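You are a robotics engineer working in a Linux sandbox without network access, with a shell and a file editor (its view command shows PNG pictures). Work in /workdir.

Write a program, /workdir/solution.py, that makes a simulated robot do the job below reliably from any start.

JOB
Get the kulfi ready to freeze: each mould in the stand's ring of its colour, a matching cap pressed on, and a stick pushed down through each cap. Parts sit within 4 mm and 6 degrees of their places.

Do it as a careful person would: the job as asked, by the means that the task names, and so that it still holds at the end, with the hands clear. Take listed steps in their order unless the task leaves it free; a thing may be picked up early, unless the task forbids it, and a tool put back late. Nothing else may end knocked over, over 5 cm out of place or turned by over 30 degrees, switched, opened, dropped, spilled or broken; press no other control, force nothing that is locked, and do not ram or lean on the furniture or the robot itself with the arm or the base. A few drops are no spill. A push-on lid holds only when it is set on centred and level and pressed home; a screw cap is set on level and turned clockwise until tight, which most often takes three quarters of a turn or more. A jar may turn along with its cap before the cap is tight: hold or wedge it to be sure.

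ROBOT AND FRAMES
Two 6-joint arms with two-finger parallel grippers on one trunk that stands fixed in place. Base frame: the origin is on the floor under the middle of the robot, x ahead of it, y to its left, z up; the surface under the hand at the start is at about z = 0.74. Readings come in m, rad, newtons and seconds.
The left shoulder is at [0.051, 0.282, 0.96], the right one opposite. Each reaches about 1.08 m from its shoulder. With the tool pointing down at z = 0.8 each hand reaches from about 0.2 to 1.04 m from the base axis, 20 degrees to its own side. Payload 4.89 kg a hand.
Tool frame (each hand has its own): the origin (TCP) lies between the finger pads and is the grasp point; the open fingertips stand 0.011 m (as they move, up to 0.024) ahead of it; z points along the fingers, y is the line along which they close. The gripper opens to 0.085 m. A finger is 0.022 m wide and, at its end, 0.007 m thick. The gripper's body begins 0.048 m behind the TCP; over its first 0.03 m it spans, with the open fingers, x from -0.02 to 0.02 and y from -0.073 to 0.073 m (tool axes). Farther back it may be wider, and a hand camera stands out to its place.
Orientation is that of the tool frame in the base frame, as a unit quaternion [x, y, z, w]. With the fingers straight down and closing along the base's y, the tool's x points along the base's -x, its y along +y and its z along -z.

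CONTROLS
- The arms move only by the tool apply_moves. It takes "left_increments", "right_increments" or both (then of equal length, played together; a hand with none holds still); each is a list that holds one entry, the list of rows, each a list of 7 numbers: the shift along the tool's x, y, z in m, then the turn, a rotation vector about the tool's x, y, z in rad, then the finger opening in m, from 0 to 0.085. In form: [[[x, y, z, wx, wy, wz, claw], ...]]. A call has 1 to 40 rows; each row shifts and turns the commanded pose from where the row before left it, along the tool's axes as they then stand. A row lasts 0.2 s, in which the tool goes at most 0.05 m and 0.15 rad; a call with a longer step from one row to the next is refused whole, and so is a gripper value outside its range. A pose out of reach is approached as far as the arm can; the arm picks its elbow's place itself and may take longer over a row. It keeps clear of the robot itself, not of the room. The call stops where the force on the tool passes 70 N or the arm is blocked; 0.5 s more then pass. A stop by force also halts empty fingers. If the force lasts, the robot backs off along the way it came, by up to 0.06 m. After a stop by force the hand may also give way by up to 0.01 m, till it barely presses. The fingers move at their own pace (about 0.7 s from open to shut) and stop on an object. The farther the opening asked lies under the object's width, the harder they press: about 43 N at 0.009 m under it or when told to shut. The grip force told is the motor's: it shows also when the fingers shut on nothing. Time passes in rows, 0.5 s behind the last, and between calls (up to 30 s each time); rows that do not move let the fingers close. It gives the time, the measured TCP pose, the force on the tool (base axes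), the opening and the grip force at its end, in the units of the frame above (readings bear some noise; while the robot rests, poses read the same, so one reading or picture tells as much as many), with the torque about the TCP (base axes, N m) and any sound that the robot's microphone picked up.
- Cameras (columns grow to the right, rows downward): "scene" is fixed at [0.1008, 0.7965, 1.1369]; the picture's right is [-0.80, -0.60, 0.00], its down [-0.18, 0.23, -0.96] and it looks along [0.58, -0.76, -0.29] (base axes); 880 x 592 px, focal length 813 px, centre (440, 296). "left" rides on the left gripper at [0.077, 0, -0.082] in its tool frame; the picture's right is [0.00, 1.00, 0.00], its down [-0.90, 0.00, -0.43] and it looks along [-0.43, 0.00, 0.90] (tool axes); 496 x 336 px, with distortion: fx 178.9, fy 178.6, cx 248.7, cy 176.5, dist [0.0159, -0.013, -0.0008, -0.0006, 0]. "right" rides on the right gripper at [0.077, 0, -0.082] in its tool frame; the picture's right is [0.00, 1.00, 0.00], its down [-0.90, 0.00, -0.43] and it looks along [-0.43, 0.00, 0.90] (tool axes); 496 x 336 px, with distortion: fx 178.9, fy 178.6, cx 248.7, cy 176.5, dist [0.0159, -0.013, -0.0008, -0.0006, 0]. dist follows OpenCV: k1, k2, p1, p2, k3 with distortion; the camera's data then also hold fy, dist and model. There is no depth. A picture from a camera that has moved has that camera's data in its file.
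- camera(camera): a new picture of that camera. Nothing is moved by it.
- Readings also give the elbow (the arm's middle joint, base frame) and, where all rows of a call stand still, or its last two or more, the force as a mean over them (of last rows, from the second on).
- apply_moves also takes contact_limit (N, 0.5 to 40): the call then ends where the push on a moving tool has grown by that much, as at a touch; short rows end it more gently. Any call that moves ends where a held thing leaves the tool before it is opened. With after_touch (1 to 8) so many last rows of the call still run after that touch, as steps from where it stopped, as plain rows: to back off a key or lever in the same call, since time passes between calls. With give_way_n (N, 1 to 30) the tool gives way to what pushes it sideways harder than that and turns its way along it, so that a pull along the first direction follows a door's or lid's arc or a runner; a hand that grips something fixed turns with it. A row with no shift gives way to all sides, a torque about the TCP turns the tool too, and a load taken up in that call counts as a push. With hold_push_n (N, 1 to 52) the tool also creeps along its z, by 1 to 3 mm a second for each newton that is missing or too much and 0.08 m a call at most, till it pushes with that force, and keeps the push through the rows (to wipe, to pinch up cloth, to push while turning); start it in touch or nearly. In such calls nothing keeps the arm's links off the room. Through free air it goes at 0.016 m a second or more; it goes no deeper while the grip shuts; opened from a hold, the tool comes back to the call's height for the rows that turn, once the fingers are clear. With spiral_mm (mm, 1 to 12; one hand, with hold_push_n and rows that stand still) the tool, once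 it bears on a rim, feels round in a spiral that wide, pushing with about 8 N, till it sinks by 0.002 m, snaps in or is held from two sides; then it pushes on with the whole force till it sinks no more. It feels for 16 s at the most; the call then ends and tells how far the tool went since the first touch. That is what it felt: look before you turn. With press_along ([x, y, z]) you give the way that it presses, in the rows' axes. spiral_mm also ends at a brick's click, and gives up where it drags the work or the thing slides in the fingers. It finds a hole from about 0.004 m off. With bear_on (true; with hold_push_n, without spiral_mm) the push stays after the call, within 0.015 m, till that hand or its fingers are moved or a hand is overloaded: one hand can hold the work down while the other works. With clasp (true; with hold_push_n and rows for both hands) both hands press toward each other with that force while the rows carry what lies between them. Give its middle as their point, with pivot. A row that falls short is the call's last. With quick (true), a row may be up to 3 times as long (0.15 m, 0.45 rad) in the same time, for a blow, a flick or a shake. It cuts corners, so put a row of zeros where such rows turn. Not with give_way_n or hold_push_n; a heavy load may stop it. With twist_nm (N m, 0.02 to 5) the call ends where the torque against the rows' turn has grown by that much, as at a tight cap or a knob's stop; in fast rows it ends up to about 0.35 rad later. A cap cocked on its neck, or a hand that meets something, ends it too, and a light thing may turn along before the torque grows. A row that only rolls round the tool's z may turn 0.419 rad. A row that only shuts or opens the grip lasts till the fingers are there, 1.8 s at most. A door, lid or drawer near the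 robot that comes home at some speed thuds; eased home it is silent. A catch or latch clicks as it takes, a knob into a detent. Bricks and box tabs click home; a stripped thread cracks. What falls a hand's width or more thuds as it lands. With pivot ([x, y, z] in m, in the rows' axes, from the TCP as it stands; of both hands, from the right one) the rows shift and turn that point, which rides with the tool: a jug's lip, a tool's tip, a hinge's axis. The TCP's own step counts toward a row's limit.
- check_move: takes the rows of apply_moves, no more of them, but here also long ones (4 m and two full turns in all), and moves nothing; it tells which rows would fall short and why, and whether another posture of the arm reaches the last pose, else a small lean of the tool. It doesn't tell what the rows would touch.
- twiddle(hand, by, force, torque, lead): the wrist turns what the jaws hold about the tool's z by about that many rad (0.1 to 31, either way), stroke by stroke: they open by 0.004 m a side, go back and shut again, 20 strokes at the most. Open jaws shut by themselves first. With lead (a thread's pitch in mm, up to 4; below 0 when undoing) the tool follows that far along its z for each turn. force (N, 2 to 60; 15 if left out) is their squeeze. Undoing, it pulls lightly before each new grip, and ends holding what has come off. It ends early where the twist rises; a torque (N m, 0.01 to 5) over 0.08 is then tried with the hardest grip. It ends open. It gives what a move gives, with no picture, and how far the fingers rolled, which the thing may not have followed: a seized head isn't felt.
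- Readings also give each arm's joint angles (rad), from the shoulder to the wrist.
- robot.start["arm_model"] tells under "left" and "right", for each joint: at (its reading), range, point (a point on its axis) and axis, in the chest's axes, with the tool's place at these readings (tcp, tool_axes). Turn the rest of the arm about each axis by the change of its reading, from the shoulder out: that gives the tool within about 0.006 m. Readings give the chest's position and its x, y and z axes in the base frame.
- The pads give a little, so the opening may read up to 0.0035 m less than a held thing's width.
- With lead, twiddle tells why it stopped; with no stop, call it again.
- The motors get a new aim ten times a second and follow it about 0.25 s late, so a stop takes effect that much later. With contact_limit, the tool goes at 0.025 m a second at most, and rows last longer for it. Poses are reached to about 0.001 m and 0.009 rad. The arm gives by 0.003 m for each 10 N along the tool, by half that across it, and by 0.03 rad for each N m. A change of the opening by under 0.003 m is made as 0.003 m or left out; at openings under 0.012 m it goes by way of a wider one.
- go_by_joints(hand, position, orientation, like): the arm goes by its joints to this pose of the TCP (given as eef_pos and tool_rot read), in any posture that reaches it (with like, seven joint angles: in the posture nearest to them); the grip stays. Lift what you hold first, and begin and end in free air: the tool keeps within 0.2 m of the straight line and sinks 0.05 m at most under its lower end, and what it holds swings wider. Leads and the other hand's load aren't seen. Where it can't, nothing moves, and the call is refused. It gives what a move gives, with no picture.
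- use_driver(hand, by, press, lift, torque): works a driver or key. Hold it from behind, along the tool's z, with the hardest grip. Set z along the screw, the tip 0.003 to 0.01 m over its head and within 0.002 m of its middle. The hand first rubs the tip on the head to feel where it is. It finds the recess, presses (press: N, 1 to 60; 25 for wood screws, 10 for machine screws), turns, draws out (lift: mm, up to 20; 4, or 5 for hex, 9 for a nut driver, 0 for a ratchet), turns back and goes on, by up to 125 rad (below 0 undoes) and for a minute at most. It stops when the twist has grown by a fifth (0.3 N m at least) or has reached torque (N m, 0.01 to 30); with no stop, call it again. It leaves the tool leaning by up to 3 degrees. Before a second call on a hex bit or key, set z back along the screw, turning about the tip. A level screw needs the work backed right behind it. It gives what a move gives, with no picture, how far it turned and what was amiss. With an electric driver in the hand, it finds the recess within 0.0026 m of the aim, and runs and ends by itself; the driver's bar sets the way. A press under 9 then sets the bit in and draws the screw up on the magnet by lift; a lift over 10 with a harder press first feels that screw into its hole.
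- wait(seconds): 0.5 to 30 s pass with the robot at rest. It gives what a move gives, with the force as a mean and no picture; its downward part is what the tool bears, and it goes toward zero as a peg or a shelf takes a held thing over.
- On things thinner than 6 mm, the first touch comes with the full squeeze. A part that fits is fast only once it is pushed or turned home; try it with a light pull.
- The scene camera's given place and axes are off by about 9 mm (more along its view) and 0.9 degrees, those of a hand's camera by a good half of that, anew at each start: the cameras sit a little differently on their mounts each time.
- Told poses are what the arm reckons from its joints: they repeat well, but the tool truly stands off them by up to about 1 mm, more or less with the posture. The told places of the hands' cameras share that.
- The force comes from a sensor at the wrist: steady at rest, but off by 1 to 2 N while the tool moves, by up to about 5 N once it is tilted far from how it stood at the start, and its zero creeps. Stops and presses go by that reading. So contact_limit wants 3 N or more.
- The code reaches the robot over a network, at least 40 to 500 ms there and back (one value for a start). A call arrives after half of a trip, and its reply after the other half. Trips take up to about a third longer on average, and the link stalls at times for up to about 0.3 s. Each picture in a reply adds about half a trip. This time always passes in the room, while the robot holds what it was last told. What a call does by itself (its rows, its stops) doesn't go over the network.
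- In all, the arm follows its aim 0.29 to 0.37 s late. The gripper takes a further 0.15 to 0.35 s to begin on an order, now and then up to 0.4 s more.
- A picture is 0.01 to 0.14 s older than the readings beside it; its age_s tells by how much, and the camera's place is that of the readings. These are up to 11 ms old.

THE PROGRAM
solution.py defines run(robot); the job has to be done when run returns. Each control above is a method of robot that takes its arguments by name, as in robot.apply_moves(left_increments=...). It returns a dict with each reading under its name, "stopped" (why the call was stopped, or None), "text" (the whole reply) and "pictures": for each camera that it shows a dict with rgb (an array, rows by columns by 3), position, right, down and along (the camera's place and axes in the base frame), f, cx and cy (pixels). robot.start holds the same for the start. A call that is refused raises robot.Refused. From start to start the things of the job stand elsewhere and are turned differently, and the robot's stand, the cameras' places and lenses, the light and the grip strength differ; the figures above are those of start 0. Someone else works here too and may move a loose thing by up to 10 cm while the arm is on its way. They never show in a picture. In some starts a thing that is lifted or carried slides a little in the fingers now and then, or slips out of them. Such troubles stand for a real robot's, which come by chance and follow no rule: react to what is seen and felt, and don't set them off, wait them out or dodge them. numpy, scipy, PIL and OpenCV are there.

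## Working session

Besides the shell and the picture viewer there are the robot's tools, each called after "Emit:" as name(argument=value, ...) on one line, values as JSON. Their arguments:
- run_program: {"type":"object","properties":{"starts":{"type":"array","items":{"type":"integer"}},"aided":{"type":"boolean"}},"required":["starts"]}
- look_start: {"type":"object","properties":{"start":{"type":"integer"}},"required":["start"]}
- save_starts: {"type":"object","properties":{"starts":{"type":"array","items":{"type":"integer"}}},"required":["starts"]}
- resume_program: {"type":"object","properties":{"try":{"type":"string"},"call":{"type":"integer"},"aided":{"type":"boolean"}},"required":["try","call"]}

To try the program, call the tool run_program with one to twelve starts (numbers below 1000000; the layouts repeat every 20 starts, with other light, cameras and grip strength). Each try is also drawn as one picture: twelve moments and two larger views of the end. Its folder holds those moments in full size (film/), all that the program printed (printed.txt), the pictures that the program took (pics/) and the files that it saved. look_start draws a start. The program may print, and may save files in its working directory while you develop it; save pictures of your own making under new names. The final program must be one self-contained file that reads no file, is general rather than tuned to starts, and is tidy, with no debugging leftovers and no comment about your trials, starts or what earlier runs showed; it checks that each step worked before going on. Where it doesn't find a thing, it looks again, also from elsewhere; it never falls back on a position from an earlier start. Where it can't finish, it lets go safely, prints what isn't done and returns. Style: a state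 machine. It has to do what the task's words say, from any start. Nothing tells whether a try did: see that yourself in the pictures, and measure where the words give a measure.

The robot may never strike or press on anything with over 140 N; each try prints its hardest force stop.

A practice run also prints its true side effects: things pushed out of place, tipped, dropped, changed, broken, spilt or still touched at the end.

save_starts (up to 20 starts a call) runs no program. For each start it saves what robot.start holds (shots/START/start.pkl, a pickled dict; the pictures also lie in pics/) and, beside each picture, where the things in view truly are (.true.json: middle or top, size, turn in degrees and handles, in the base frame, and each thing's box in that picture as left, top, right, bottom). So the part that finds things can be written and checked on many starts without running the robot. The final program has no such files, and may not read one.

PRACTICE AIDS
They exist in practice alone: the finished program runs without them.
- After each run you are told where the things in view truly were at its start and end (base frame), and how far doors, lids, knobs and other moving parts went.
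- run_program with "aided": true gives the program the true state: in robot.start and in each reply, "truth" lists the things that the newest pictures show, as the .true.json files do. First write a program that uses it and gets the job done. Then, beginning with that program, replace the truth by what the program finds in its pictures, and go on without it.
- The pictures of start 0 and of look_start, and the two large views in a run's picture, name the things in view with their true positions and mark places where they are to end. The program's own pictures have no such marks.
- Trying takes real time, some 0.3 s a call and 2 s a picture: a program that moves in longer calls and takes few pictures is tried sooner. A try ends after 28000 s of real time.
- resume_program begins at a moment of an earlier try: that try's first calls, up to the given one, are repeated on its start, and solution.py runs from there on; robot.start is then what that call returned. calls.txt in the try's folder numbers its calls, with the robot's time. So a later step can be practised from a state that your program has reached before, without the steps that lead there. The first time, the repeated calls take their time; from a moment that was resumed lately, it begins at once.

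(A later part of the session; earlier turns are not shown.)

```bash
cd /workdir; cat src/a_base.py src/c_arm.py
```

```text
"""Kulfi set: moulds into their rings, caps pressed on, sticks pushed through the caps."""
from collections import Counter
from dataclasses import dataclass, field, replace
from enum import Enum, auto
from itertools import product
from typing import NamedTuple

import cv2
import numpy as np
from scipy.ndimage import gaussian_filter1d, map_coordinates
from scipy.optimize import least_squares, linear_sum_assignment
from scipy.spatial.transform import Rotation

UP = np.array([0.0, 0.0, 1.0])
DOWNWARD = Rotation.from_quat([0, 1, 0, 0])


class Setback(Exception):
    """A step did not work; the state machine may try it again."""


# ------------------------------------------------------------------ geometry

def unit(v):
    return v / np.maximum(np.linalg.norm(v, axis=-1, keepdims=True), 1e-12)


def level(angle):
    """The level unit vector(s) at this bearing."""
    return np.stack([np.cos(angle), np.sin(angle), np.zeros_like(angle)], -1)


def bearing(v):
    return np.arctan2(v[1], v[0])


def wrap(angle):
    return (angle + np.pi) % (2 * np.pi) - np.pi


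def apart(a, b):
    """Level distance."""
    return np.linalg.norm((np.asarray(a)[..., :2] - np.asarray(b)[..., :2]), axis=-1)


def swing(axis):
    """The shortest rotation that takes UP to this unit vector."""
    sine = np.hypot(axis[0], axis[1])
    hinge = np.array([-axis[1], axis[0], 0.0]) / sine if sine > 1e-9 else level(0.0)
    return Rotation.from_rotvec(hinge * np.arctan2(sine, axis[2]))


def attitude(heading, lean=0.0, axis=UP):
    """The tool points down the axis, its camera faces `heading`, its fingers lean that way."""
    return swing(axis) * Rotation.from_euler("ZY", [heading, -lean]) * DOWNWARD


@dataclass(frozen=True)
class Pose:
    p: np.ndarray
    r: Rotation

    def outer(self, local):
        return self.p + self.r.apply(local)

    def inner(self, point):
        return self.r.inv().apply(point - self.p)

    def shifted(self, by):
        return Pose(self.p + by, self.r)

    def at_height(self, z):
        return Pose(np.array([self.p[0], self.p[1], z]), self.r)

    @property
    def back(self):
        """From the fingers toward the wrist."""
        return -self.r.apply(UP)


# ------------------------------------------------------------------ the arms

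FINGERTIP = 0.024


class Arm:
    """One arm with its gripper and camera."""
    HAND, WRIST, SIDE_STEP, LINKS = 0.242, 0.1, 0.133, 0.817
    SWEET_SPOT = unit(np.array([-0.14, 0.0, 1.0]))
    LENS = np.array([0.077, 0.0, -0.082])
    BODY = ((0, 0, -0.075, 0.03), (0, 0, -0.115, 0.045), (0, 0, -0.175, 0.045), (-0.05, 0, -0.095, 0.023),
            (0.05, 0, -0.11, 0.025), (0.082, 0, -0.095, 0.028))

    def __init__(self, robot, side):
        self.robot, self.side = robot, side
        self.reply = robot.start
        chest = np.array(robot.start["chest position"])
        self.base = chest + np.array(robot.start["arm_model"][side]["point"][0])
        self.aim = self.pose
        self.opening = 0.085
        self.snapped = False
        self.fence = None
        self.mount = np.zeros(6)
        self.balance = np.ones(3)

    def reading(self, name):
        return np.array(self.reply[f"{self.side}_{name}"])

    @property
    def pose(self):
        return Pose(self.reading("eef_pos"), Rotation.from_quat(self.reading("tool_rot")))

    def outward(self, point):
        return bearing(point - self.base)

    def plane(self, pose):
        """Bearing of the upright plane in which the arm's long links lie."""
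        wrist = pose.p + self.HAND * pose.back
        return self.outward(wrist) + np.arcsin(min(1.0, self.SIDE_STEP / apart(wrist, self.base)))

    def heading(self, pose):
        """The tool's heading, counted so that the last joint's stop is never crossed."""
        facing = bearing((swing(pose.back).inv() * pose.r).apply([-1.0, 0.0, 0.0]))
        return self.plane(pose) + wrap(facing - self.plane(pose))

    def wrist(self, pose):
        """The places of the wrist's three joints, from the hand inward."""
        normal, last = level(self.plane(pose) + np.pi / 2), pose.p + self.HAND * pose.back
        middle = last - self.WRIST * unit(np.cross(normal, pose.back))
        return np.array([last, middle, middle + self.SIDE_STEP * normal])

    def spare(self, pose):
        """How much reach is left at this pose; below zero where it cannot be taken."""
        plane, wrist = self.plane(pose), self.wrist(pose)
        if abs(self.heading(pose) - plane) > 2.8 or abs(level(plane + np.pi / 2) @ pose.back) > 0.85:
            return -1.0
        span = np.linalg.norm(wrist[-1] - self.base)
        off_body = np.hypot(wrist[:, 0], (np.sign(self.base[1]) * wrist[:, 1]).clip(0)) - (0.215, 0.215, 0.14)
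        return min(self.LINKS - 0.012 - span, span - 0.3, off_body.min())

    @classmethod
    def hand(cls, opening):
        """The middles, in the tool frame, and the radii of spheres that cover the gripper and its camera."""
        half = opening / 2
        tip = FINGERTIP - 7.2 * half ** 2
        finger = np.array([[0.006, half + 0.004, tip - 0.006, 0.006], [-0.006, half + 0.004, tip - 0.006, 0.006],
                           [0, half + 0.008, tip - 0.024, 0.012], [0, half + 0.014, tip - 0.044, 0.015],
                           [0, 0.036 + 0.45 * half, -0.056, 0.02]])
        spheres = np.concatenate([finger, finger * [1, -1, 1, 1], cls.BODY])
        return spheres[:, :3], spheres[:, 3]

    def spheres(self, pose, opening):
        """The middles and the radii of spheres that cover the hand and the wrist at this pose."""
        middles, radii = self.hand(opening)
        return np.concatenate([pose.outer(middles), self.wrist(pose)]), np.append(radii, [0.06] * 3)

    def viewpoint(self, target, r, height, through=None):
        """The pose of this attitude and height that shows the target above the fingers, or behind a held point."""
        lens, ray = r.apply(self.LENS), r.apply(self.SWEET_SPOT if through is None else through - self.LENS)
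        return Pose(target - lens + ray * (height + lens[2] - target[2]) / ray[2], r)

    def path(self, start, goal, step):
        turn = [self.heading(start), self.heading(goal)]
        tilt = [swing(start.back).as_rotvec(), swing(goal.back).as_rotvec()]
        angle = np.hypot(turn[1] - turn[0], np.linalg.norm(tilt[1] - tilt[0]))
        count = int(max(np.linalg.norm(goal.p - start.p) / step, angle / 0.12)) + 1
        return [Pose(start.p + t * (goal.p - start.p),
                     Rotation.from_rotvec(tilt[0] + t * (tilt[1] - tilt[0]))
                     * attitude(turn[0] + t * (turn[1] - turn[0])))
                for t in np.arange(1, count + 1) / count]

    def send(self, poses, **options):
        """One call that leads the tool through the poses; why it stopped, if it did."""
        rows, last = [], self.aim
        for pose in poses:
            turn = (last.r.inv() * pose.r).as_rotvec()
            rows.append([*last.inner(pose.p).tolist(), *turn.tolist(), float(self.opening)])
            last = pose
        self.reply = self.robot.apply_moves(**{f"{self.side}_increments": [rows]}, **options)
        self.aim = last
        self.snapped |= "snap" in str(self.reply.get("heard"))
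        stopped = self.reply["stopped"]
        if stopped and "left the tool" in stopped:
            self.aim = self.pose
            raise Setback(f"the part slipped out of the {self.side} hand")
        return stopped

    def move(self, *goals, step=0.04, exact=True):
        """Go through free air along straight legs; unless `exact`, as far as the arm gets will do."""
        if exact and self.spare(goals[-1]) < -0.01:
            raise Setback(f"a goal is out of the {self.side} hand's reach")
        for _ in range(3):
            poses = [self.aim]
            for goal in goals:
                poses += self.path(poses[-1], goal, step)
            poses = poses[1:] + poses[-1:]
            for first in range(0, len(poses), 40):
                stopped = self.send(poses[first:first + 40])
                if stopped:
                    self.aim = self.pose
                    raise Setback(f"the {self.side} hand was stopped: {stopped}")
            miss, twist = np.linalg.norm(self.pose.p - self.aim.p), (self.pose.r.inv() * self.aim.r).magnitude()
            if miss < 0.0015 and twist < 0.015:
                return
            self.aim, goals = Pose(self.pose.p, self.aim.r if twist < 0.015 else self.pose.r), goals[-1:]
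        if exact:
            raise Setback(f"the {self.side} hand fell short of its goal")

    def rise(self, start, height):
        """Go to a pose close by and from there straight up, to this height at least."""
        self.move(start, start.at_height(max(height, start.p[2])), step=0.015, exact=False)

    def sag(self, pose):
        """How much deeper than usual the hand hangs below the TCP at this attitude."""
        middles, radii = self.spheres(pose, self.opening)
        return max(pose.p[2] - (middles[:, 2] - radii).min() - 0.03, 0.0)

    def grazes_fence(self, goal, height):
        """Whether the hand would touch the fence on its way across, at this height at least."""
        ends = [pose.at_height(max(pose.p[2], height)) for pose in (self.aim, goal)]
        return any(self.fence.room(*self.spheres(pose, self.opening)).min() < 0 for pose in self.path(*ends, 0.03))

    def travel(self, goal, height):
        """Go up to this height, or higher if the fence is in the way, then across and down."""
        height += max(self.sag(self.aim), self.sag(goal))
        while self.fence and self.grazes_fence(goal, height):
            height += 0.03
        legs = [self.aim.at_height(height)] * bool(self.aim.p[2] < height - 0.001)
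        legs += [goal.at_height(height)] * bool(goal.p[2] < height - 0.001)
        self.move(*legs, goal, step=0.025 if self.holding else 0.04)

    def feel(self, goal, limit):
        """Go straight toward the goal until something pushes back; whether something did."""
        start, way = self.aim.p, goal.p - self.aim.p
        length = np.linalg.norm(way)
        if length < 1e-6 or not self.send(self.path(self.aim, goal, max(0.003, length / 38)), contact_limit=limit):
            return False
        self.aim = Pose(start + unit(way) * ((self.pose.p - start) @ unit(way)), goal.r)
        return True

    def spiral(self, width):
        """Feel round on a rim for the way in."""
        self.send([self.aim] * 3, hold_push_n=8, spiral_mm=width, press_along=self.aim.r.inv().apply(-UP).tolist())
        self.aim = self.pose

    def trimmed(self, goal, point):
        """The goal, shifted to make up for how far a held point now stands sideways of its aim."""
        return goal.shifted((self.aim.outer(point) - self.pose.outer(point)) * [1, 1, 0])

    def grip(self, opening):
        self.opening = opening
        self.send([self.aim] * 2)

    @property
    def holding(self):
        return self.opening + 0.002 < self.reading("grip_width") < self.opening + 0.016

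    def look(self):
        picture = self.robot.camera(camera=self.side)["pictures"][self.side]
        return View(picture, self)
```

```bash
cd /workdir; cat src/d_plan.py
```

```text
# ------------------------------------------------------------------ how to hold a part

@dataclass(frozen=True)
class Hold:
    """A way to pinch a part."""
    lean: float           # of the fingers, against the part's axis
    depth: float          # of the pinched point, below the part's head
    pad: tuple            # where that point lies between the fingers: tool x and z
    wide: float           # the opening for coming and going
    shut: float
    final: bool = True    # whether the part can go into the stand like this
    probe: float = 0.0    # how far the fingertips feel on for something to rest on
    slack: float = 0.005  # how far short of their place they may come to rest

    @property
    def aslant(self):
        return abs(self.lean) > 0.7

    def pose(self, part, heading):
        r = attitude(heading, self.lean, part.axis)
        return Pose(part.head - self.depth * part.axis - r.apply([self.pad[0], 0.0, self.pad[1]]), r)

    def approach(self, part, heading):
        """The three poses by which the fingers come round the part."""
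        pose = self.pose(part, heading)
        if not self.aslant:
            return pose.shifted(0.03 * part.axis), pose.shifted(0.03 * part.axis), pose
        near = pose.shifted(0.014 * unit(pose.back - (pose.back @ part.axis) * part.axis))
        return near.shifted(0.035 * pose.back), near, pose


def corner_hold(lean, depth):
    """A lying stick is pinched by the fingertips' lowest corners, just above what it lies on."""
    pad = np.sign(lean) * (0.0022 * np.cos(lean) - 0.011), FINGERTIP - 0.0022 * abs(np.sin(lean))
    return Hold(lean, depth, pad, 0.016, 0.0, 0 < lean < 1 and depth <= 0.02, 0.012, 0.014)


SLANTS = (0.75, -0.75, 1.15, -1.15, 1.57, -1.57, 2.0, -2.0, 2.35, -2.35)
UPRIGHT_HOLDS = (
    [Hold(lean, 0.010, (0, 0.012), 0.058, 0.038) for lean in (0.0, 0.17, 0.35)],
    [Hold(lean, -0.011 * np.tan(lean), (0, FINGERTIP), 0.028, 0.004, lean == 0, 0.007) for lean in (0.0, 0.15, 0.3)],
    [Hold(lean, 0.015, (0, 0.005), 0.020, 0.0) for lean in (0.0, 0.2, 0.4, 0.6)])
FALLEN_HOLDS = (
    [Hold(lean, 0.008, (0, 0.012), 0.060, 0.038, 0 <= lean < 1) for lean in (0.0, 0.4, 0.6, 0.85, *SLANTS)]
    + [Hold(lean, 0.050, (0, 0.014), 0.046, 0.026, False) for lean in SLANTS[2:]],
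    [replace(hold, final=False) for hold in UPRIGHT_HOLDS[CAP]]
    + [Hold(lean, 0.006, (0, 0.016), 0.062, 0.042, False) for lean in (0.0, 0.4, -0.4, *SLANTS, 2.15, -2.15, 2.75, -2.75, np.pi)],
    UPRIGHT_HOLDS[STICK] + [corner_hold(lean, depth) for lean in SLANTS[:6] for depth in (0.02, 0.04, 0.0625, 0.09)])
# (tilt, bearing, gap to the table) at which a part may be let go; a cap that is tilted by less than 65 degrees tips upright
RESTS = (list(product((78, 96), (90, -90), [0.0])),
         [(0, 0, 0.0), (180, 0, 0.0), *product((35, 45, 52, 58), range(0, 360, 30), (0.0, 0.01, 0.02, 0.03))],
         list(product([90], (90, -90), [0.0])))
STEEPEST = np.radians([58, 80, 58])
HEADROOM, IMPOSSIBLE = 0.016, 1000.0


class Nudge(NamedTuple):
    """A level push with shut fingers."""
    arm: Arm
    part: Part
    start: Pose
    shift: np.ndarray


@dataclass
class Errand:
    """One part on its way to a ring, or else to a free spot from which it can be taken on."""
    arm: Arm
    part: Part
    hold: Hold
    heading: float
    ring: int
    relay: bool = False
    held: Part = None
    goal: Pose = None
    tries: int = 0
    home: bool = False

    def aim_at(self, place, heading):
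        """Set the goal at which the held part has this place."""
        r = attitude(heading, self.hold.lean, place.axis)
        r = r * Rotation.from_rotvec(np.cross(self.held.axis, r.inv().apply(place.axis)))
        self.goal = Pose(place.head - r.apply(self.held.head), r)


# ------------------------------------------------------------------ what is known of the scene

class Scene:
    """The stand, the loose parts and the furniture around them."""
    BEDS = {MOULD: (0.047, PLATE_RISE), STICK: (0.022, HOLDER_TOP)}

    def __init__(self):
        self.stand = Stand(np.array([0.0, 0.0, TABLE_HEIGHT + PLATE_RISE]), 0.5)
        self.loose, self.card, self.beds = [], [], {kind: [] for kind in self.BEDS}
        self.phantoms, self.failed_grasps, self.nudged_from = [], [], []
        self.reference, self.sticks_touched = StickHunt([], self.stand, []), False

    def others(self, part):
        return [other for other in self.loose if part is None or np.linalg.norm(other.middle - part.middle) > 0.002]

    def lack(self, kind, colour):
        """How many such parts are still needed and not accounted for."""
        stages = self.stand.stages if colour is None else self.stand.stages[colour::3]
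        return sum(stage <= kind for stage in stages) - sum((part.kind, part.colour) == (kind, colour) for part in self.loose)

    def take_stock(self, views, first_kind, rigour=1.0):
        """List the parts that stand upright, and the rack and the holder that they stand in."""
        found = find_lodgers(views, self.stand) + find_sticks(views, self.stand, rigour)
        found += [part for kind in range(first_kind, STICK) for part in find_discs(views, kind, self.stand)]
        self.loose = []
        for part in found:
            doubted = any(part.kind == old.kind and apart(part.head, old.head) < 0.015 for old in self.phantoms)
            self.loose += [part] * (self.lack(part.kind, part.colour) > 0 and not doubted)
        for kind, (radius, top) in self.BEDS.items():
            feet = [np.array([*part.head[:2], self.stand.table]) for part in self.loose if part.kind == kind]
            if sum(all(apart(foot, drum.origin) > 0.01 for drum in self.beds[kind]) for foot in feet) > 1:
                self.beds[kind] = [Drum(foot, UP, radius, 0, top) for foot in feet]
        if self.lack(STICK, None) == 0 and not self.sticks_touched:
            self.reference = self.hunt(views, STICK, None)

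    def hunt(self, views, kind, colour):
        known = self.stand.parts() + self.loose
        if kind == STICK:
            return StickHunt(views, self.stand, known, self.reference if self.lack(STICK, None) else None)
        return DiscHunt(views, kind, colour, self.stand, known)

    def ranked(self, finds):
        """The parts of these (rating, part), best first; those near a failed grasp count for less."""
        def worth(find):
            return find[0] - 0.15 * sum(apart(old.p, find[1].middle) < 0.07 for old in self.failed_grasps)
        return [part for _, part in sorted(finds, key=worth, reverse=True)]

    def enter(self, part):
        """List a part that was hunted for; it counts as fallen unless it stands as parts do at the start."""
        part = part.reversed() if part.kind == STICK and part.axis[2] < 0 else part
        usual = self.stand.table + USUAL_HEIGHTS[part.kind]
        if part.tilt < 0.2 and abs(part.head[2] - usual) < 0.01:
            part = part if part.kind == CAP else part.placed(np.array([*part.head[:2], usual]), UP)
            part = replace(part, fallen=False)
        known = any(np.linalg.norm(part.middle - other.middle) < 0.015 for other in self.loose + self.stand.parts()
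                    if (other.kind, other.colour) == (part.kind, part.colour))
        self.loose += [part] * (self.lack(part.kind, part.colour) > 0 and not known)

    def obstacles(self, without=None, extra=()):
        drums = [drum for part in self.stand.parts() + self.others(without) for drum in part.solids()]
        drums += [*self.stand.frame(), *self.beds[MOULD], *self.beds[STICK], *self.card, *extra]
        return Obstacles(drums, self.stand.table)

    def board_edges(self):
        """Drums along the edges of the low, square board, at whose far side the sticks' holder stands."""
        row = sorted((drum.origin for drum in self.beds[STICK]), key=lambda foot: foot[1])
        if not row:
            return []
        sides = level(bearing(row[-1] - row[0]) + np.arange(4) * np.pi / 2)
        middle = np.mean(row, 0) + HOLDER_SETBACK * sides[1] + 0.004 * UP
        return [Drum(middle + BOARD_REACH * side, np.cross(UP, side), 0.004, -BOARD_REACH, BOARD_REACH) for side in sides]

    def height(self, held=None):
        """The TCP's height at which the hand, and what it holds, pass over all the parts."""
        tallest = self.stand.table + USUAL_HEIGHTS[STICK]
        if FINISHED in self.stand.stages:
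            tallest = self.stand.seated(STICK, 0).head[2]
        return tallest + HEADROOM + max(0.03, np.linalg.norm([held.head, held.foot], axis=1).max() if held else 0.0)

    def lookout(self, arm, r, held):
        """The pose from which a held part and the stand are measured; a stick's tip lies before the plate's middle."""
        return arm.viewpoint(self.stand.centre, r, self.height(held), held.foot if held.kind == STICK else None)

    def free_spot(self, part):
        """A place on the bare table before the stand, with room for the hand."""
        obstacles = self.obstacles(part)
        spots = [np.array([max(self.stand.centre[0] - back, 0.38), y, self.stand.table])
                 for back in (0.21, 0.26) for y in (0.05, -0.05, 0.15, -0.15)]
        return max(spots, key=lambda spot: min(obstacles.distance(spot), 0.11))

    def way_out(self, part):
        """The level shift that draws a part out from under the plate."""
        rims = np.concatenate([drum.rims() for drum in part.solids()])
        under = rims[rims[:, 2] < self.stand.centre[2] - 0.005]
        shifts = np.outer(np.arange(0, 0.15, 0.005), level(bearing(part.middle - self.stand.centre)))
        return next((s for s in shifts if (apart(under + s, self.stand.centre) > PLATE_RADIUS + 0.008).all()), shifts[-1])

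    def push_lines(self, part, obstacles):
        """(cost, fingertip's start, shift) of the level pushes that slide a part toward more room."""
        body, floor = Obstacles(part.solids(), self.stand.table), max(part.lowest, self.stand.table)
        for way, stroke in product(level(bearing(part.axis) + np.arange(16) * np.pi / 8), (0.07, 0.04)):
            track = np.linspace(part.head, part.foot, 5) + np.linspace(0, stroke - 0.005, 7)[:, None, None] * way
            room = obstacles.distance(track)
            overhead = obstacles.distance(track * [1, 1, 0] + self.stand.centre[2] * UP).clip(max=0.05).mean(1)
            if (room < np.minimum(room[0] - 0.002, part.drums()[0].radius / 2 + 0.003)).any() or overhead[-1] < overhead[0]:
                continue
            for share, gap in product((0.0, -0.42, 0.42), (0.016, 0.009)):
                offset = share * (part.head - part.foot)
                behind = part.middle + offset - np.outer(np.arange(0, 0.1, 0.002), way)
                start = np.append(behind[(body.distance(behind) > gap).argmax(), :2], floor + 0.002)
                cost = 150 * (overhead[0] - overhead[-1] - gap) + 30 * abs(np.cross(offset, way)[2])
                yield cost + 3 * sum(apart(start, old) < 0.015 for old in self.nudged_from), start, stroke * way

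    def behind_card(self, points):
        """Whether any of the points lies in the card or beyond it."""
        fronts = np.reshape(points, (-1, 1, 3)) - np.outer(np.arange(0, 0.4, 0.015), level(0.0))
        return bool(self.card) and Obstacles(self.card, self.stand.table).distance(fronts).min() == 0


# ------------------------------------------------------------------ planning

class Planner:
    """Chooses which hand takes which part, and how."""

    def __init__(self, scene, arms):
        self.scene, self.arms = scene, arms

    def cost(self, arm, part, hold, heading, obstacles, in_stand=False, leeway=0.0):
        """How awkward it is for this arm to hold the part where it is."""
        scene, (far, near, pose) = self.scene, hold.approach(part, heading)
        pad = [hold.pad[0], 0.0, hold.pad[1]]
        alike = [(old.r.inv() * pose.r).magnitude() < 0.3 for old in scene.failed_grasps
                 if np.linalg.norm(pose.outer(pad) - old.p) < 0.013]
        if pose.back[2] < np.cos(STEEPEST[part.kind]) or (part.fallen and any(alike)):
            return IMPOSSIBLE
        held = part.held_at(pose)
        visits = [pose, pose.at_height(scene.height(held))] + [scene.lookout(arm, pose.r, held)] * in_stand
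        spare = min(arm.spare(visit) for visit in visits)
        if spare < -leeway:
            return IMPOSSIBLE
        shifts = [np.zeros(3)]
        if part.fallen:
            shifts = [0.005 * unit(near.p - pose.p), near.p - pose.p, *(far.p - pose.p + np.outer(np.arange(7) * 0.02, UP))]
        middles, radii = arm.spheres(pose, hold.wide)
        room = obstacles.room(middles + np.array(shifts)[:, None], radii).min(0)
        if room.min() < 0.001:
            return IMPOSSIBLE
        cost = ((1 - room / 0.022).clip(0) ** 2).sum() + max(0, 1 - spare / 0.04) ** 2 + np.arccos(min(pose.back[2], 1))
        cost += 0.1 * (arm.heading(pose) - arm.outward(pose.p)) ** 2
        in_line = [abs(np.sin(heading - scene.stand.angle - k * np.pi / 3)) < 0.25
                   for k, stage in enumerate(scene.stand.stages) if stage == FINISHED and in_stand and hold.lean > 0.1]
        return cost + 2 * (len(alike) + sum(alike) + any(in_line))

    def best_heading(self, arm, part, hold, obstacles, even=False, **options):
        """(cost, heading) of the best way round to use this hold; if `even`, with both fingers at one height."""
        headings = np.radians(np.arange(-180, 180, 180 if even else 15))
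        headings += bearing(part.axis) if part.tilt > 0.3 else arm.outward(part.head)
        return min((self.cost(arm, part, hold, heading, obstacles, **options), heading) for heading in headings)

    def best_take(self, arm, part, hold):
        """(cost, heading, part) of the best way to take a part; either end of a fallen stick may serve as its head."""
        ends, obstacles = [part] + [part.reversed()] * (part.fallen and part.kind == STICK), self.scene.obstacles(part)
        even = part.kind == STICK and part.tilt > 1.2
        return min(((*self.best_heading(arm, end, hold, obstacles, even), end) for end in ends), key=lambda take: take[0])

    def best_put(self, arm, kind, k, hold, leeway=0.0):
        """(cost, heading) of the best way to put a part into ring k."""
        seated = self.scene.stand.seated(kind, k)
        return self.best_heading(arm, seated, hold, self.scene.obstacles(seated), in_stand=True, leeway=leeway)

    def best_rest(self, arm, part, hold):
        """(cost, heading, place) of the best way to lay a part down, reckoned a little above a free spot."""
        spot, obstacles, rests = self.scene.free_spot(part) + 0.006 * UP, self.scene.obstacles(part), []
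        for tilt, way, gap in RESTS[part.kind]:
            axis = Rotation.from_euler("ZY", [way, tilt], degrees=True).apply(UP)
            place = Part(part.kind, part.colour, axis * LENGTHS[part.kind] / 2, axis, bool(tilt))
            place = place.placed(place.head + spot + (gap - place.lowest) * UP, axis)
            cost, heading = self.best_heading(arm, place, hold, obstacles, even=0 < tilt < 180)
            rests.append((cost + 0.15 * tilt * (part.kind == CAP) + 60 * gap, heading, place))
        return min(rests, key=lambda rest: rest[0])

    def direct_errand(self, parts, holds, rings, busy, setbacks):
        """The easiest errand of a plan that serves as many rings as can be, or None."""
        costs, errands, kind = np.full((len(rings), len(parts)), IMPOSSIBLE), {}, parts[0].kind
        for arm, hold in product(self.arms, [hold for hold in holds if hold.final]):
            takes = [self.best_take(arm, part, hold) for part in parts]
            for i, k in enumerate(rings):
                put = self.best_put(arm, kind, k, hold)[0] + (arm not in busy)
                for j, (take, heading, part) in enumerate(takes):
                    if part.colour in (None, k % 3) and take + put < costs[i, j]:
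                        costs[i, j], errands[i, j] = take + put, Errand(arm, part, hold, heading, k)
        pairs = [pair for pair in zip(*linear_sum_assignment(costs)) if pair in errands]
        return errands.get(min(pairs, key=lambda pair: costs[pair] + setbacks[kind, rings[pair[0]]], default=None))

    def relay_errand(self, parts, holds, rings):
        """An errand that brings a part to a free spot, where it can be taken better, or None."""
        best, errand = IMPOSSIBLE, None
        for part, arm, hold in product(parts, self.arms, holds):
            wanted = [k for k in rings if part.colour in (None, k % 3)]
            if wanted and (part.fallen or (part.kind == CAP and apart(part.head, self.scene.free_spot(part)) > 0.12)):
                take, heading, end = self.best_take(arm, part, hold)
                if take < best and (cost := take + self.best_rest(arm, end, hold)[0]) < best:
                    best, errand = cost, Errand(arm, end, hold, heading, wanted[0], relay=True)
        return errand

    def nudge_cost(self, nudge, others, everything):
        """How awkward a push is; the hand comes and goes along its own axis."""
        arm, _, start, shift = nudge
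        visits = start, start.shifted(shift), start.shifted(0.04 * start.back).at_height(self.scene.height())
        if any(arm.spare(visit) < 0.003 for visit in visits):
            return IMPOSSIBLE
        middles, radii = arm.spheres(start, 0.0)
        lift = np.outer([0.002, 0.012, 0.025, 0.04], start.back)
        lift = np.concatenate([lift, lift[-1] + np.outer(np.arange(1, 7) * 0.02, UP)])[:, None]
        sweep = np.concatenate([np.linspace(lift[0], lift[0] + shift, 6), lift + shift])
        room = np.minimum(everything.room(middles + lift, radii).min(0), others.room(middles + sweep, radii).min(0))
        if room.min() < 0.001:
            return IMPOSSIBLE
        return 0.5 * ((1 - room / 0.015).clip(0) ** 2).sum() + 0.1 * (arm.heading(start) - arm.outward(start.p)) ** 2

    def best_nudge(self, parts):
        """The best push that brings one of these parts, which cannot be gripped, into the open, or None."""
        best, chosen, edges = IMPOSSIBLE / 2, None, self.scene.board_edges()
        middles, radii = Arm.hand(0.0)
        attitudes = [attitude(heading, 0.0, axis) for axis in directions(150)[-30:] for heading in np.arange(12) * np.pi / 6]
        hands = np.array([r.apply(middles) for r in attitudes])
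        tips = np.array([min(hand - np.outer(radii, UP), key=lambda point: point[2]) for hand in hands])
        for part in parts:
            others, everything = self.scene.obstacles(part, edges), self.scene.obstacles(None, edges)
            for cost, tip, shift in sorted(self.scene.push_lines(part, others), key=lambda line: line[0]):
                if cost > best:
                    break
                fitting = np.flatnonzero(everything.room(hands + (tip - tips)[:, None], radii).min(1) > 0)
                for arm, k in product(self.arms, fitting):
                    nudge = Nudge(arm, part, Pose(tip - tips[k], attitudes[k]), shift)
                    if (total := cost + self.nudge_cost(nudge, others, everything)) < best:
                        best, chosen = total, nudge
        return chosen

    def next_errand(self, kind, rings, busy, setbacks):
        """What to do next: first the fallen parts, then those in a ring by chance, then the rest."""
        parts = [part for part in self.scene.loose if part.kind == kind]
        upright = [part for part in parts if not part.fallen]
        lodgers = [part for part in upright if apart(part.head, self.scene.stand.centre) < PLATE_RADIUS]
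        for group, holds in (([part for part in parts if part.fallen], FALLEN_HOLDS[kind]),
                             (lodgers, UPRIGHT_HOLDS[kind]), (upright, UPRIGHT_HOLDS[kind])):
            errand = group and (self.direct_errand(group, holds, rings, busy, setbacks) or self.relay_errand(group, holds, rings))
            if errand:
                return errand
        return None
```

```bash
cd /workdir; sed -n 1,300p src/e_job.py
```

```text
# ------------------------------------------------------------------ the job

class State(Enum):
    LOCATE = auto()
    CALIBRATE = auto()
    SURVEY = auto()
    SEARCH = auto()
    STUDY = auto()
    CHOOSE = auto()
    EXAMINE = auto()
    GRASP = auto()
    CARRY = auto()
    SEAT_MOULD = auto()
    PRESS_CAP = auto()
    PUSH_STICK = auto()
    CHECK = auto()
    SET_DOWN = auto()
    NUDGE = auto()
    RECOVER = auto()
    INSPECT = auto()
    PARK = auto()
    DONE = auto()


class Job:
    TRIES_PER_ERRAND, SETBACKS_PER_STEP, SETBACKS_IN_ALL, ROUNDS_IN_VAIN = 5, 20, 70, 4

    def __init__(self, robot):
        self.robot = robot
        self.arms = [Arm(robot, "left"), Arm(robot, "right")]
        self.uncalibrated, self.out = list(self.arms), list(self.arms)
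        self.scene = Scene()
        self.planner = Planner(self.scene, self.arms)
        self.views, self.leads, self.finds = [], [], []
        self.errand = self.push = self.surveyed = None
        self.surveys = self.in_vain = 0
        self.setbacks, self.abandoned = Counter(), set()

    def run(self):
        state = State.LOCATE
        while state is not State.DONE:
            try:
                state = getattr(self, state.name.lower())()
            except (Setback, self.robot.Refused) as trouble:
                print(f"{state.name.lower()}: {trouble}")
                state = self.after_setback(state)
        self.report()

    def after_setback(self, state):
        self.setbacks[(self.errand.part.kind, self.errand.ring) if self.errand else None] += 1
        if state in (State.EXAMINE, State.GRASP) and not self.errand.held:
            self.scene.phantoms.append(self.errand.part)
        if state is State.RECOVER and self.errand:
            self.errand.tries += 3
        excess = sum(self.setbacks.values()) - self.SETBACKS_IN_ALL
        if excess > 15:
            return State.DONE
        if state is State.PARK or (excess > 0 and not self.held):
            return State.PARK
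        return State.RECOVER

    def report(self):
        undone = [f"{COLOURS[k % 3]} ring {k + 1} has no {KINDS[stage]}"
                  for k, stage in enumerate(self.stand.stages) if stage != FINISHED]
        print("Not done: " + "; ".join(undone) if undone else "Done: six moulds seated, capped and given sticks.")

    @property
    def stand(self):
        return self.scene.stand

    @property
    def kind(self):
        """The kind of part whose turn it is, or FINISHED."""
        return min((stage for k, stage in enumerate(self.stand.stages) if k not in self.abandoned), default=FINISHED)

    @property
    def held(self):
        """The part that is in the fingers, in the tool frame, or None."""
        return self.errand.held if self.errand and self.errand.arm.holding else None

    @property
    def rigour(self):
        """The share of the usual evidence that is asked of a find; it falls with each search in vain."""
        return 1 - 0.12 * self.in_vain

    def waiting(self):
        return [k for k, stage in enumerate(self.stand.stages) if stage == self.kind and k not in self.abandoned]

    def missing(self):
        """The colours in which parts of the present kind are not accounted for."""
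        return [colour for colour in ([None] if self.kind == STICK else range(3)) if self.scene.lack(self.kind, colour) > 0]

    # ---------------------------------------------------------- looking

    def use(self, arm):
        """Make room for this arm by parking the other."""
        for other in [other for other in self.out if other is not arm]:
            home = Pose(np.array([0.40, np.sign(other.base[1]) * 0.52, self.stand.table + 0.3]), attitude(0.0))
            other.travel(home, self.scene.height() + 0.02)
            self.out.remove(other)
        self.out = [arm] if arm else []
        return arm

    def arm_for(self, point):
        return min(self.arms, key=lambda arm: apart(arm.base, point) + 0.1 * (arm not in self.out))

    def vantage(self, arm, pose):
        """The pose, shifted toward or away from the shoulder until it is within reach and clear, or None."""
        obstacles, inward = self.scene.obstacles(), -0.01 * level(arm.outward(pose.p))
        for near in (pose.shifted(k * inward) for k in sorted(range(-25, 40), key=abs)):
            middles, radii = arm.spheres(near, arm.opening)
            if arm.spare(near) > 0.004 and obstacles.room(middles, radii).min() > 0.006 and not self.scene.behind_card(middles):
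                return near
        return None

    def look_from(self, arm, pose):
        if not (pose := self.vantage(arm, pose)):
            raise Setback(f"a viewpoint is out of the {arm.side} hand's reach")
        self.use(arm).travel(pose, self.scene.height(self.held))
        return arm.look()

    def overview(self, arm, target, lean):
        return self.look_from(arm, arm.viewpoint(target, attitude(0.0, lean), self.stand.table + 0.29))

    def tour(self, stops):
        """Each arm's views of its side of the table; a stop gives x from the stand, which of two lanes, and the lean."""
        middle = self.stand.centre - PLATE_RISE * UP + 0.05 * (self.surveys > 1) * level(2.1 * self.surveys)
        lanes = {"left": (0.04, 0.28), "right": (-0.17, -0.39)}
        return [self.overview(arm, middle + [x, lanes[arm.side][lane], 0], lean)
                for arm in sorted(self.arms, key=lambda arm: arm not in self.out) for x, lane, lean in stops]

    def sight_stand(self, view):
        """The stand as the view shows it, or None."""
        screens = self.held.carried_to(view.tool).screens() if self.held else ()
        found, fit = fit_stand(view, self.stand, 0.0002, (4, 3, 2), screens)
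        return found if fit.support > 0.55 and fit.count > 100 else find_stand(view, self.stand, screens=screens)

    def view_stand(self, arm, viewpoint):
        """A view from viewpoint() in which the stand is where it was last measured."""
        for _ in range(4):
            pose = viewpoint()
            view = self.look_from(arm, pose)
            found = self.sight_stand(view)
            steady = found and apart(found.rings(), self.stand.rings()).max() < 0.006
            found = found or self.sight_stand(self.look_from(arm, pose.shifted(0.12 * UP)))
            if not found:
                break
            self.scene.stand = found
            if steady:
                return view
        raise Setback("the stand is not to be seen")

    def measure_seated(self, view, kind, k, screens=()):
        """The part of this kind in ring k as the view shows it, or None."""
        nominal = self.stand.seated(kind, k)
        screens = [*screens, *(drum for j in range(6) if j != k for drum in self.stand.load(j))]
        if kind == MOULD:
            return nominal if wall_tint(view, nominal, screens) > 0.7 else None
        if kind == STICK:
            return nominal if shaft_cover(view, self.stand.seated(CAP, k)) > 0.6 else None
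        cap, fit = fit_part([view], nominal, (0.002, 0.002, 0.0003), 0.02, (3, 2, 1.5), screens, self.stand.backdrop(k % 3))
        return cap if fit.support > 0.5 else None

    def sight_seated(self, arm, kind, k):
        """The part of this kind in ring k as seen aslant from one side or another, or None."""
        for turn in (0.5, -0.6):
            r = attitude(arm.outward(self.stand.centre) + turn, 0.35 if kind == STICK else 0.55)
            view = self.view_stand(arm, lambda: arm.viewpoint(self.stand.rings()[k], r, self.scene.height()))
            if part := self.measure_seated(view, kind, k):
                return part
        return None

    def measure_upright(self, views, old):
        """An upright loose part measured again near where it was seen, or None."""
        if old.kind == STICK:
            part, score = refine_stick(views, old)
            return part if score > 0.45 else None
        screens = self.stand.screens() + [drum for other in self.scene.loose for drum in other.drums()]
        backdrop = self.stand.backdrop(old.colour)
        shift, tilt = (((0.004, 0.004, 0.0002), 0.003), ((0.004, 0.004, 0.003), 0.15))[old.kind]
        part, fit = fit_part(views, old, shift, tilt, (6, 4, 3, 2, 1.5), screens, backdrop)
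        last = fit_part(views[-1:], part, (0.0003,) * 3, 0.005, (1.5,), screens, backdrop)[1]
        return part if min(fit.support, last.support) > 0.35 else None

    def measure_fallen(self, views, part, lead):
        """A part that was hunted for, fitted more closely if it may be upright; a cap is turned the right way round."""
        if part.kind == MOULD and part.tilt < 0.5 and abs(part.head[2] - self.stand.seated(MOULD, 0).head[2]) < 0.012:
            return self.measure_upright(views, part.placed(np.array([*part.head[:2], self.stand.seated(MOULD, 0).head[2]]), UP)) or part
        if part.kind != CAP:
            return part
        screens = self.stand.frame() + [drum for other in self.stand.parts() + self.scene.loose for drum in other.drums()]
        sides = [fit_part(views, side, (0.003,) * 3, 0.15, (5, 4, 3, 2, 1.5), screens) for side in (part, part.reversed())]
        fitted, fit = max(sides, key=lambda side: bore_shade(views, side[0]) + side[1].support + 0.1 * side[0].axis @ lead.axis)
        if fitted.tilt < 0.5 and fit.support > 0.4:
            return fitted
        part = max(part, part.reversed(), key=lambda side: side.axis @ fitted.axis)
        return part if part.tilt < 2.7 else part.placed(part.middle - CAP_SKIRT / 2 * UP, -UP)

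    def measure_held(self, view):
        """Measure how the part sits in the fingers."""
        part = self.held.carried_to(view.tool)
        if part.kind == STICK:
            tip = held_tip(view, part)
            if tip is None:
                raise Setback("the held stick's tip is not to be seen")
            axis = unit(part.head - self.errand.hold.depth * part.axis - tip)
            part = part.placed(tip + STICK_LENGTH * axis, axis)
        else:
            part, fit = fit_part([view], part, (0.003, 0.003, 0.001), 0.03, (6, 4, 2, 1.5))
            if fit.support < 0.3:
                raise Setback(f"the held {part.name} is not to be seen")
        self.errand.held = part.held_at(view.tool)
        return part

    # ---------------------------------------------------------- handling

    def lower(self, clearance, overshoot):
        """Lower the held part to its goal; how far above it the part met something."""
        arm, held, goal = self.errand.arm, self.errand.held, self.errand.goal
        arm.travel(goal.at_height(self.scene.height(held)), self.scene.height(held))
        if not arm.feel(goal.shifted((clearance + 0.008) * UP), 5):
            goal = arm.trimmed(goal, held.foot)
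            if not (arm.feel(goal.shifted((clearance + 0.002) * UP), 5) or arm.feel(goal.shifted(-overshoot * UP), 4)):
                raise Setback(f"the {held.name} met nothing where its place should be")
        return self.short_by()

    def short_by(self):
        return self.errand.arm.pose.p[2] - self.errand.goal.p[2]

    def gauge_stick(self):
        """Touch the cap's face with the stick to learn how far it hangs out of the fingers."""
        errand, arm = self.errand, self.errand.arm
        beside = arm.aim.shifted(0.012 * UP + arm.aim.r.apply([0.0, 0.015, 0.0]))
        arm.move(arm.aim.shifted(0.012 * UP), beside, step=0.01)
        if arm.feel(beside.shifted(-0.028 * UP), 4):
            stick = errand.held.carried_to(arm.pose)
            slid = stick.foot[2] - self.stand.seated(CAP, errand.ring).head[2]
            errand.held = stick.placed(stick.head - slid * stick.axis, stick.axis).held_at(arm.pose)

    def poke_round(self):
        """Try for the cap's hole with the stick at points around the goal; whether the stick went in."""
        arm, mouth = self.errand.arm, self.errand.goal.shifted((STICK_LENGTH - STICK_PROUD) * UP)
        for offset in np.concatenate([0.002 * level(np.arange(6) * np.pi / 3), 0.004 * level(np.arange(10) * np.pi / 5)]):
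            above = mouth.shifted(offset + 0.006 * UP)
            arm.move(arm.aim.at_height(above.p[2]), above, step=0.01)
            if not arm.feel(above.shifted(-0.022 * UP), 4):
                return True
        return False

    def let_go(self):
        """Open the fingers and take the hand off the part."""
        arm, hold = self.errand.arm, self.errand.hold
        arm.grip(hold.wide)
        self.errand.held = None
        if arm.aim.p[2] < self.scene.height():
            off = arm.aim.shifted(0.035 * hold.aslant * arm.aim.back)
            arm.rise(off, max(self.scene.height(), off.p[2] + 0.02))

    # ---------------------------------------------------------- the states

    def locate(self):
        for x, y in ((0.62, 0.2), (0.7, 0.45), (0.7, -0.05), (0.5, 0.3), (0.6, -0.3)):
            view = self.overview(self.arms[int(y < 0)], np.array([x, y, self.stand.table]), 0.2)
            found = find_stand(view, self.stand, 0.01 if self.uncalibrated else 0.0002)
            if found:
                self.scene.stand = found.moved([*found.centre[:2], self.stand.centre[2], found.angle])
                if self.uncalibrated:
                    return State.CALIBRATE
                return State.CHECK if self.errand and self.errand.tries else State.SURVEY
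        raise Setback("no stand found")

    def calibrate(self):
        arm, centre = self.uncalibrated[0], self.stand.centre
        outward = arm.outward(centre)
        for base_lean in np.arange(0, 0.8, 0.1):
            poses = []
            for spin, lean, roll, rise in ((0, 0, 0, 0.125), (1.4, 0, 0, 0.125), (1.4, 0, 0.3, 0.125),
                                           (0, 0.45, 0, 0.11), (-1.4, 0, -0.3, 0.125), (-1.4, 0, 0, 0.125),
                                           (0, 0, 0, 0.185)):
                tilt = Rotation.from_rotvec(-(base_lean + lean) * level(outward + np.pi / 2))
                axis = (tilt * Rotation.from_rotvec(roll * level(outward))).apply(UP)
                poses.append(arm.viewpoint(centre, attitude(outward + spin, 0.0, axis), centre[2] + rise))
            if min(arm.spare(pose) for pose in poses) > 0.005:
                break
        stand = solve_mount(arm, [self.look_from(arm, pose) for pose in poses], self.stand)
        if stand is None:
            raise Setback(f"the {arm.side} camera's views of the stand disagree")
        self.scene.stand = stand
        self.uncalibrated.remove(arm)
        return State.CALIBRATE if self.uncalibrated else State.SURVEY

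    def survey(self):
        """Look over the table for the parts that stand upright."""
        self.surveys = self.surveys + 1 if self.surveyed == self.kind else 0
        self.errand, self.surveyed = None, self.kind
        self.views = self.tour(((0.05, 0, 0.4), (0.13, 0, 0.14), (0.13, 1, 0.14), (0.05, 1, 0.4)))
        self.scene.card = find_card(self.views, self.stand)
        for arm in self.arms:
```

```bash
cd /workdir; sed -n 300,570p src/e_job.py
```

```text
        for arm in self.arms:
            arm.fence = Obstacles(self.scene.card, 0.0) if self.scene.card else None
        self.scene.take_stock(self.views, self.kind, self.rigour)
        return State.SEARCH if self.kind == STICK or self.missing() else State.CHOOSE

    def search(self):
        """Look straight down on the table, too, and gather leads to the parts that are still missing."""
        self.views += self.tour(((-0.12, 1, -0.3), (0.1, 1, -0.3), (0.1, 0, -0.3), (-0.12, 0, -0.3)))
        self.scene.take_stock(self.views, self.kind, self.rigour)
        leads = []
        for colour in self.missing():
            hunt = self.scene.hunt(self.views, self.kind, colour)
            leads += [(rating, part) for rating, part in hunt.find(self.stand.centre, (0.34, 0.6), 0.17)[:5]
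                      if rating > hunt.LEAD and not self.scene.behind_card(part.middle - 0.015 * level(0.0))]
        self.leads, self.finds = self.scene.ranked(leads), []
        return State.STUDY

    def study(self):
        """Follow up the next lead with close views; finds that are not sure wait until no lead is left."""
        self.leads = [lead for lead in self.leads if lead.colour in self.missing()]
        if not self.leads:
            for part in self.scene.ranked(self.finds):
                self.scene.enter(part)
            self.finds = []
            return State.CHOOSE
        lead = self.leads.pop(0)
        arm = self.arm_for(lead.middle)
        poses = [arm.viewpoint(lead.middle, attitude(arm.outward(lead.middle) + turn, lean), self.scene.height())
                 for turn, lean in ((-1.6, 0.45), (-0.5, 0.45), (0.5, 0.45), (1.6, 0.45), (0.0, -0.1), (0.0, -0.6))]
        views = [self.look_from(arm, pose) for pose in poses if self.vantage(arm, pose)]
        if apart(lead.middle, self.stand.centre) < 0.2:
            self.scene.stand = next(filter(None, map(self.sight_stand, reversed(views))), self.stand)
        hunt = self.scene.hunt(views, lead.kind, lead.colour)
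        for rating, part in hunt.find(lead.middle, 0.09)[:1]:
            if rating > hunt.SURE:
                self.scene.enter(self.measure_fallen(views, part, lead))
            elif rating > hunt.LIKELY * self.rigour:
                self.finds.append((rating, self.measure_fallen(views, part, lead)))
        return State.STUDY

    def choose(self):
        self.errand = None
        self.abandoned |= {k for k in self.waiting() if self.setbacks[self.kind, k] >= self.SETBACKS_PER_STEP}
        if self.kind == FINISHED:
            return State.INSPECT
        if self.surveyed != self.kind:
            return State.SURVEY
        self.errand = self.planner.next_errand(self.kind, self.waiting(), self.out, self.setbacks)
        if self.errand:
            self.setbacks[self.kind, self.errand.ring] += self.errand.relay
            return State.GRASP if self.errand.part.fallen else State.EXAMINE
        if self.in_vain or not self.scene.failed_grasps:
            lying = [part for part in self.scene.loose if part.kind == self.kind and (part.fallen or part.kind == CAP)]
            self.push = self.planner.best_nudge(lying)
            if self.push:
                self.setbacks[self.kind, self.waiting()[0]] += 2
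                return State.NUDGE
        self.scene.phantoms, self.scene.failed_grasps = [], []
        self.in_vain += 1
        if self.in_vain <= self.ROUNDS_IN_VAIN:
            return State.LOCATE
        self.abandoned |= set(self.waiting())
        self.in_vain = 0
        return State.CHOOSE

    def examine(self):
        """Measure an upright part from close by, just before it is taken."""
        errand, arm, old, scene = self.errand, self.use(self.errand.arm), self.errand.part, self.scene
        arm.opening = errand.hold.wide
        if old.kind == STICK:
            views = [self.look_from(arm, arm.viewpoint(old.head - 0.03 * UP, attitude(turn, 0.6), scene.height()))
                     for turn in (-0.6, 0.6)]
        else:
            hover = errand.hold.pose(old, errand.heading).shifted(0.02 * old.axis + 0.025 * UP)
            above = hover.at_height(max(scene.height(), hover.p[2] + 0.03))
            beside = max((above.shifted(side * level(errand.heading + np.pi / 2)) for side in (-0.09, 0.09)), key=arm.spare)
            views = [self.look_from(arm, beside)]
            arm.move(above)
            if arm.feel(hover, 6):
                raise Setback(f"the hand met something on its way to the {old.name}")
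            views.append(arm.look())
        scene.loose = scene.others(old)
        part = self.measure_upright(views, old)
        if part is None or (part.kind == CAP and bore_shade(views, part) < bore_shade(views, part.reversed())):
            raise Setback(f"the {old.name} does not stand where it was seen")
        errand.part = part
        scene.loose.append(part)
        cost = self.planner.cost(arm, part, errand.hold, errand.heading, scene.obstacles(part))
        if cost > min(self.planner.best_take(arm, part, errand.hold)[0] + 1.5, IMPOSSIBLE - 1):
            self.setbacks[part.kind, errand.ring] += 1
            return State.CHOOSE
        return State.GRASP

    def grasp(self):
        errand, arm, part, hold = self.errand, self.use(self.errand.arm), self.errand.part, self.errand.hold
        far, near, goal = hold.approach(part, errand.heading)
        way, arm.opening = unit(goal.p - near.p), hold.wide
        height = max(far.p[2], self.scene.height() * (part.fallen or part.kind == STICK))
        arm.travel(far.at_height(height), height)
        self.scene.failed_grasps.append(Pose(part.head - hold.depth * part.axis, goal.r))
        self.scene.sticks_touched |= part.kind == STICK
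        if arm.feel(far, 6) or arm.feel(near, 6):
            raise Setback(f"the hand met something on its way to the {part.name}")
        touched = arm.feel(arm.trimmed(goal, np.zeros(3)).shifted(hold.probe * way), 4)
        short = (goal.p - arm.pose.p) @ way
        if short > hold.slack or (part.kind == CAP and hold.probe and short < -hold.slack):
            raise Setback(f"the fingers did not come down round the {part.name} as expected")
        held = part.held_at(arm.pose.shifted(short * way * bool(touched and hold.probe)))
        if touched:
            arm.send([arm.aim.shifted(-(0.0005 if hold.aslant else 0.0012) * way)] * 2)
        arm.grip(hold.shut)
        if not arm.holding:
            raise Setback(f"the fingers did not close on the {part.name}")
        out = self.scene.way_out(part) * (part.kind == CAP or part.tilt > 0.7)
        lifted = arm.aim.shifted(0.003 * UP + out if out.any() or part.tilt > 0.7 else 0.02 * part.axis)
        if (part.fallen or out.any()) and (arm.feel(lifted, 8) or arm.feel(lifted := lifted.shifted(0.08 * UP), 10)):
            raise Setback(f"the {part.name} is caught on something")
        self.scene.failed_grasps.pop()
        self.scene.loose = self.scene.others(part)
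        errand.held = held.placed(held.head * [1, 0, 1], unit(held.axis * [1, 0, 1]))
        arm.rise(lifted, self.scene.height(errand.held))
        return State.SET_DOWN if errand.relay else State.CARRY

    def carry(self):
        """Bring the part over the stand, and measure both in one view."""
        errand, arm, kind = self.errand, self.errand.arm, self.errand.part.kind
        errand.tries += 1
        heading = None

        def viewpoint():
            nonlocal heading
            for k in [errand.ring] + [k for k in self.waiting() if errand.part.colour in (None, k % 3)]:
                cost, heading = self.planner.best_put(arm, kind, k, errand.hold, 0.006)
                if cost < IMPOSSIBLE:
                    errand.ring = k
                    return self.scene.lookout(arm, attitude(heading, errand.hold.lean), errand.held)
            errand.tries = self.TRIES_PER_ERRAND
            raise Setback(f"the ring is no longer within the {arm.side} hand's reach")

        view = self.view_stand(arm, viewpoint)
        if not self.held:
            raise Setback(f"the {errand.part.name} is no longer in the hand")
        part, place = self.measure_held(view), self.stand.seated(kind, errand.ring)
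        if kind == STICK and (cap := self.measure_seated(view, CAP, errand.ring, part.screens())):
            place = place.placed(np.array([*cap.head[:2], place.head[2]]), UP)
        errand.aim_at(place, heading)
        return (State.SEAT_MOULD, State.PRESS_CAP, State.PUSH_STICK)[kind]

    def seat_mould(self):
        if not -0.006 < self.lower(0.02, 0.008) < 0.012:
            raise Setback(f"the {self.errand.part.name} did not come to rest in its ring")
        self.errand.home = True
        self.let_go()
        return State.CHECK

    def press_cap(self):
        errand, arm = self.errand, self.errand.arm
        arm.snapped = False
        if self.lower(CAP_SKIRT, 0.005) > 0.006:
            arm.spiral(4)
        if self.short_by() > 0.006:
            raise Setback(f"the {errand.part.name} did not go over its mould's rim")
        touch = arm.aim
        for depth in (0.008, 0.012, 0.016, 0.020, 0.023):
            if not arm.snapped:
                arm.send(arm.path(arm.aim, touch.shifted(-depth * UP), 0.002) + [touch.shifted(-depth * UP)] * 2)
        arm.send(arm.path(arm.aim, touch.shifted(-0.001 * UP), 0.004))
        if not arm.snapped:
            raise Setback(f"the {errand.part.name} did not snap home")
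        errand.home = True
        self.let_go()
        return State.CHECK

    def push_stick(self):
        errand, arm, stroke = self.errand, self.errand.arm, STICK_LENGTH - STICK_PROUD
        if self.lower(stroke, 0.012) > stroke - 0.016:
            if errand.tries in (1, 4):
                self.gauge_stick()
            if errand.tries in (1, 4) or not self.poke_round():
                raise Setback("the stick missed the hole in the cap")
        if self.short_by() > 0.003:
            arm.feel(arm.aim.at_height(errand.goal.p[2] - 0.012), 8)
        if self.short_by() > 0.03:
            raise Setback("the stick did not go down through the cap")
        errand.home = True
        self.let_go()
        return State.CHECK

    def check(self):
        """See whether the part is in its ring, be it put there or dropped."""
        errand, kind, k = self.errand, self.errand.part.kind, self.errand.ring
        errand.tries = 0
        part = self.sight_seated(errand.arm, kind, k)
        if part is None:
            print(f"check: the {errand.part.name} is not seen in its ring")
            self.setbacks[kind, k] += 1
            return State.SURVEY
        if errand.home or kind == STICK:
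            self.stand.stages[k] += 1
            self.surveys = self.in_vain = 0
        else:
            self.scene.loose.append(part)
        return State.CHOOSE

    def set_down(self):
        """Lay the held part on a free spot, or else put it back where it came from."""
        errand, arm, part = self.errand, self.errand.arm, self.errand.part
        errand.tries = max(errand.tries, self.TRIES_PER_ERRAND) + 1
        cost, heading, place = self.planner.best_rest(arm, part, errand.hold)
        if cost >= IMPOSSIBLE:
            heading, place = errand.heading, part
        errand.aim_at(place, heading)
        arm.travel(errand.goal.at_height(self.scene.height(errand.held)), self.scene.height(errand.held))
        tipping = place is not part and part.kind == CAP and 0 < place.tilt < np.pi / 2
        arm.feel(errand.goal.shifted(-(0.004 if tipping else 0.014) * UP), 4)
        if not self.held:
            raise Setback(f"the {part.name} is no longer in the hand")
        self.let_go()
        self.errand, self.leads = None, [place] * place.fallen
        self.scene.loose += [place] * (not place.fallen)
        return State.STUDY

    def nudge(self):
        """Push a part that cannot be gripped into the open, then look for it again."""
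        (arm, part, start, shift), height = self.push, self.scene.height()
        self.use(arm).opening = 0.0
        far = start.shifted(0.04 * start.back)
        arm.travel(far.at_height(height), height)
        self.scene.loose = self.scene.others(part)
        self.scene.nudged_from.append(start.outer(FINGERTIP * UP))
        hindered = arm.feel(far, 5) or arm.feel(start.shifted(0.006 * start.back), 5)
        if not hindered:
            if arm.feel(start.shifted(-0.006 * (part.kind == STICK) * start.back), 4):
                arm.send([arm.aim.shifted(0.0015 * UP)] * 2)
            hindered = arm.feel(arm.aim.shifted(shift), 3.5)
        arm.rise(arm.aim.shifted(0.04 * start.back), height)
        if hindered:
            raise Setback(f"the hand met something while it pushed the {part.name}")
        self.leads = [part.placed(part.head + 0.6 * shift, part.axis)]
        return State.STUDY

    def recover(self):
        errand = self.errand
        if self.held and errand.tries < self.TRIES_PER_ERRAND + 2:
            errand.arm.rise(errand.arm.aim, self.scene.height(self.held))
            return State.SET_DOWN if errand.relay or errand.tries >= self.TRIES_PER_ERRAND else State.CARRY
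        if self.held:
            errand.arm.feel(errand.arm.aim.at_height(self.stand.table), 4)
        if errand:
            self.let_go()
        return State.LOCATE

    def inspect(self):
        """Look at each finished ring once more; one that shows no stick is taken up again."""
        arm = self.arm_for(self.stand.centre)
        for k, stage in enumerate(self.stand.stages):
            if stage == FINISHED and not self.sight_seated(arm, STICK, k):
                self.stand.stages[k] = CAPPED
                self.setbacks[STICK, k] += self.SETBACKS_PER_STEP // 2
        return State.PARK if self.kind == FINISHED else State.SURVEY

    def park(self):
        self.use(None)
        return State.DONE


def run(robot):
    Job(robot).run()
```

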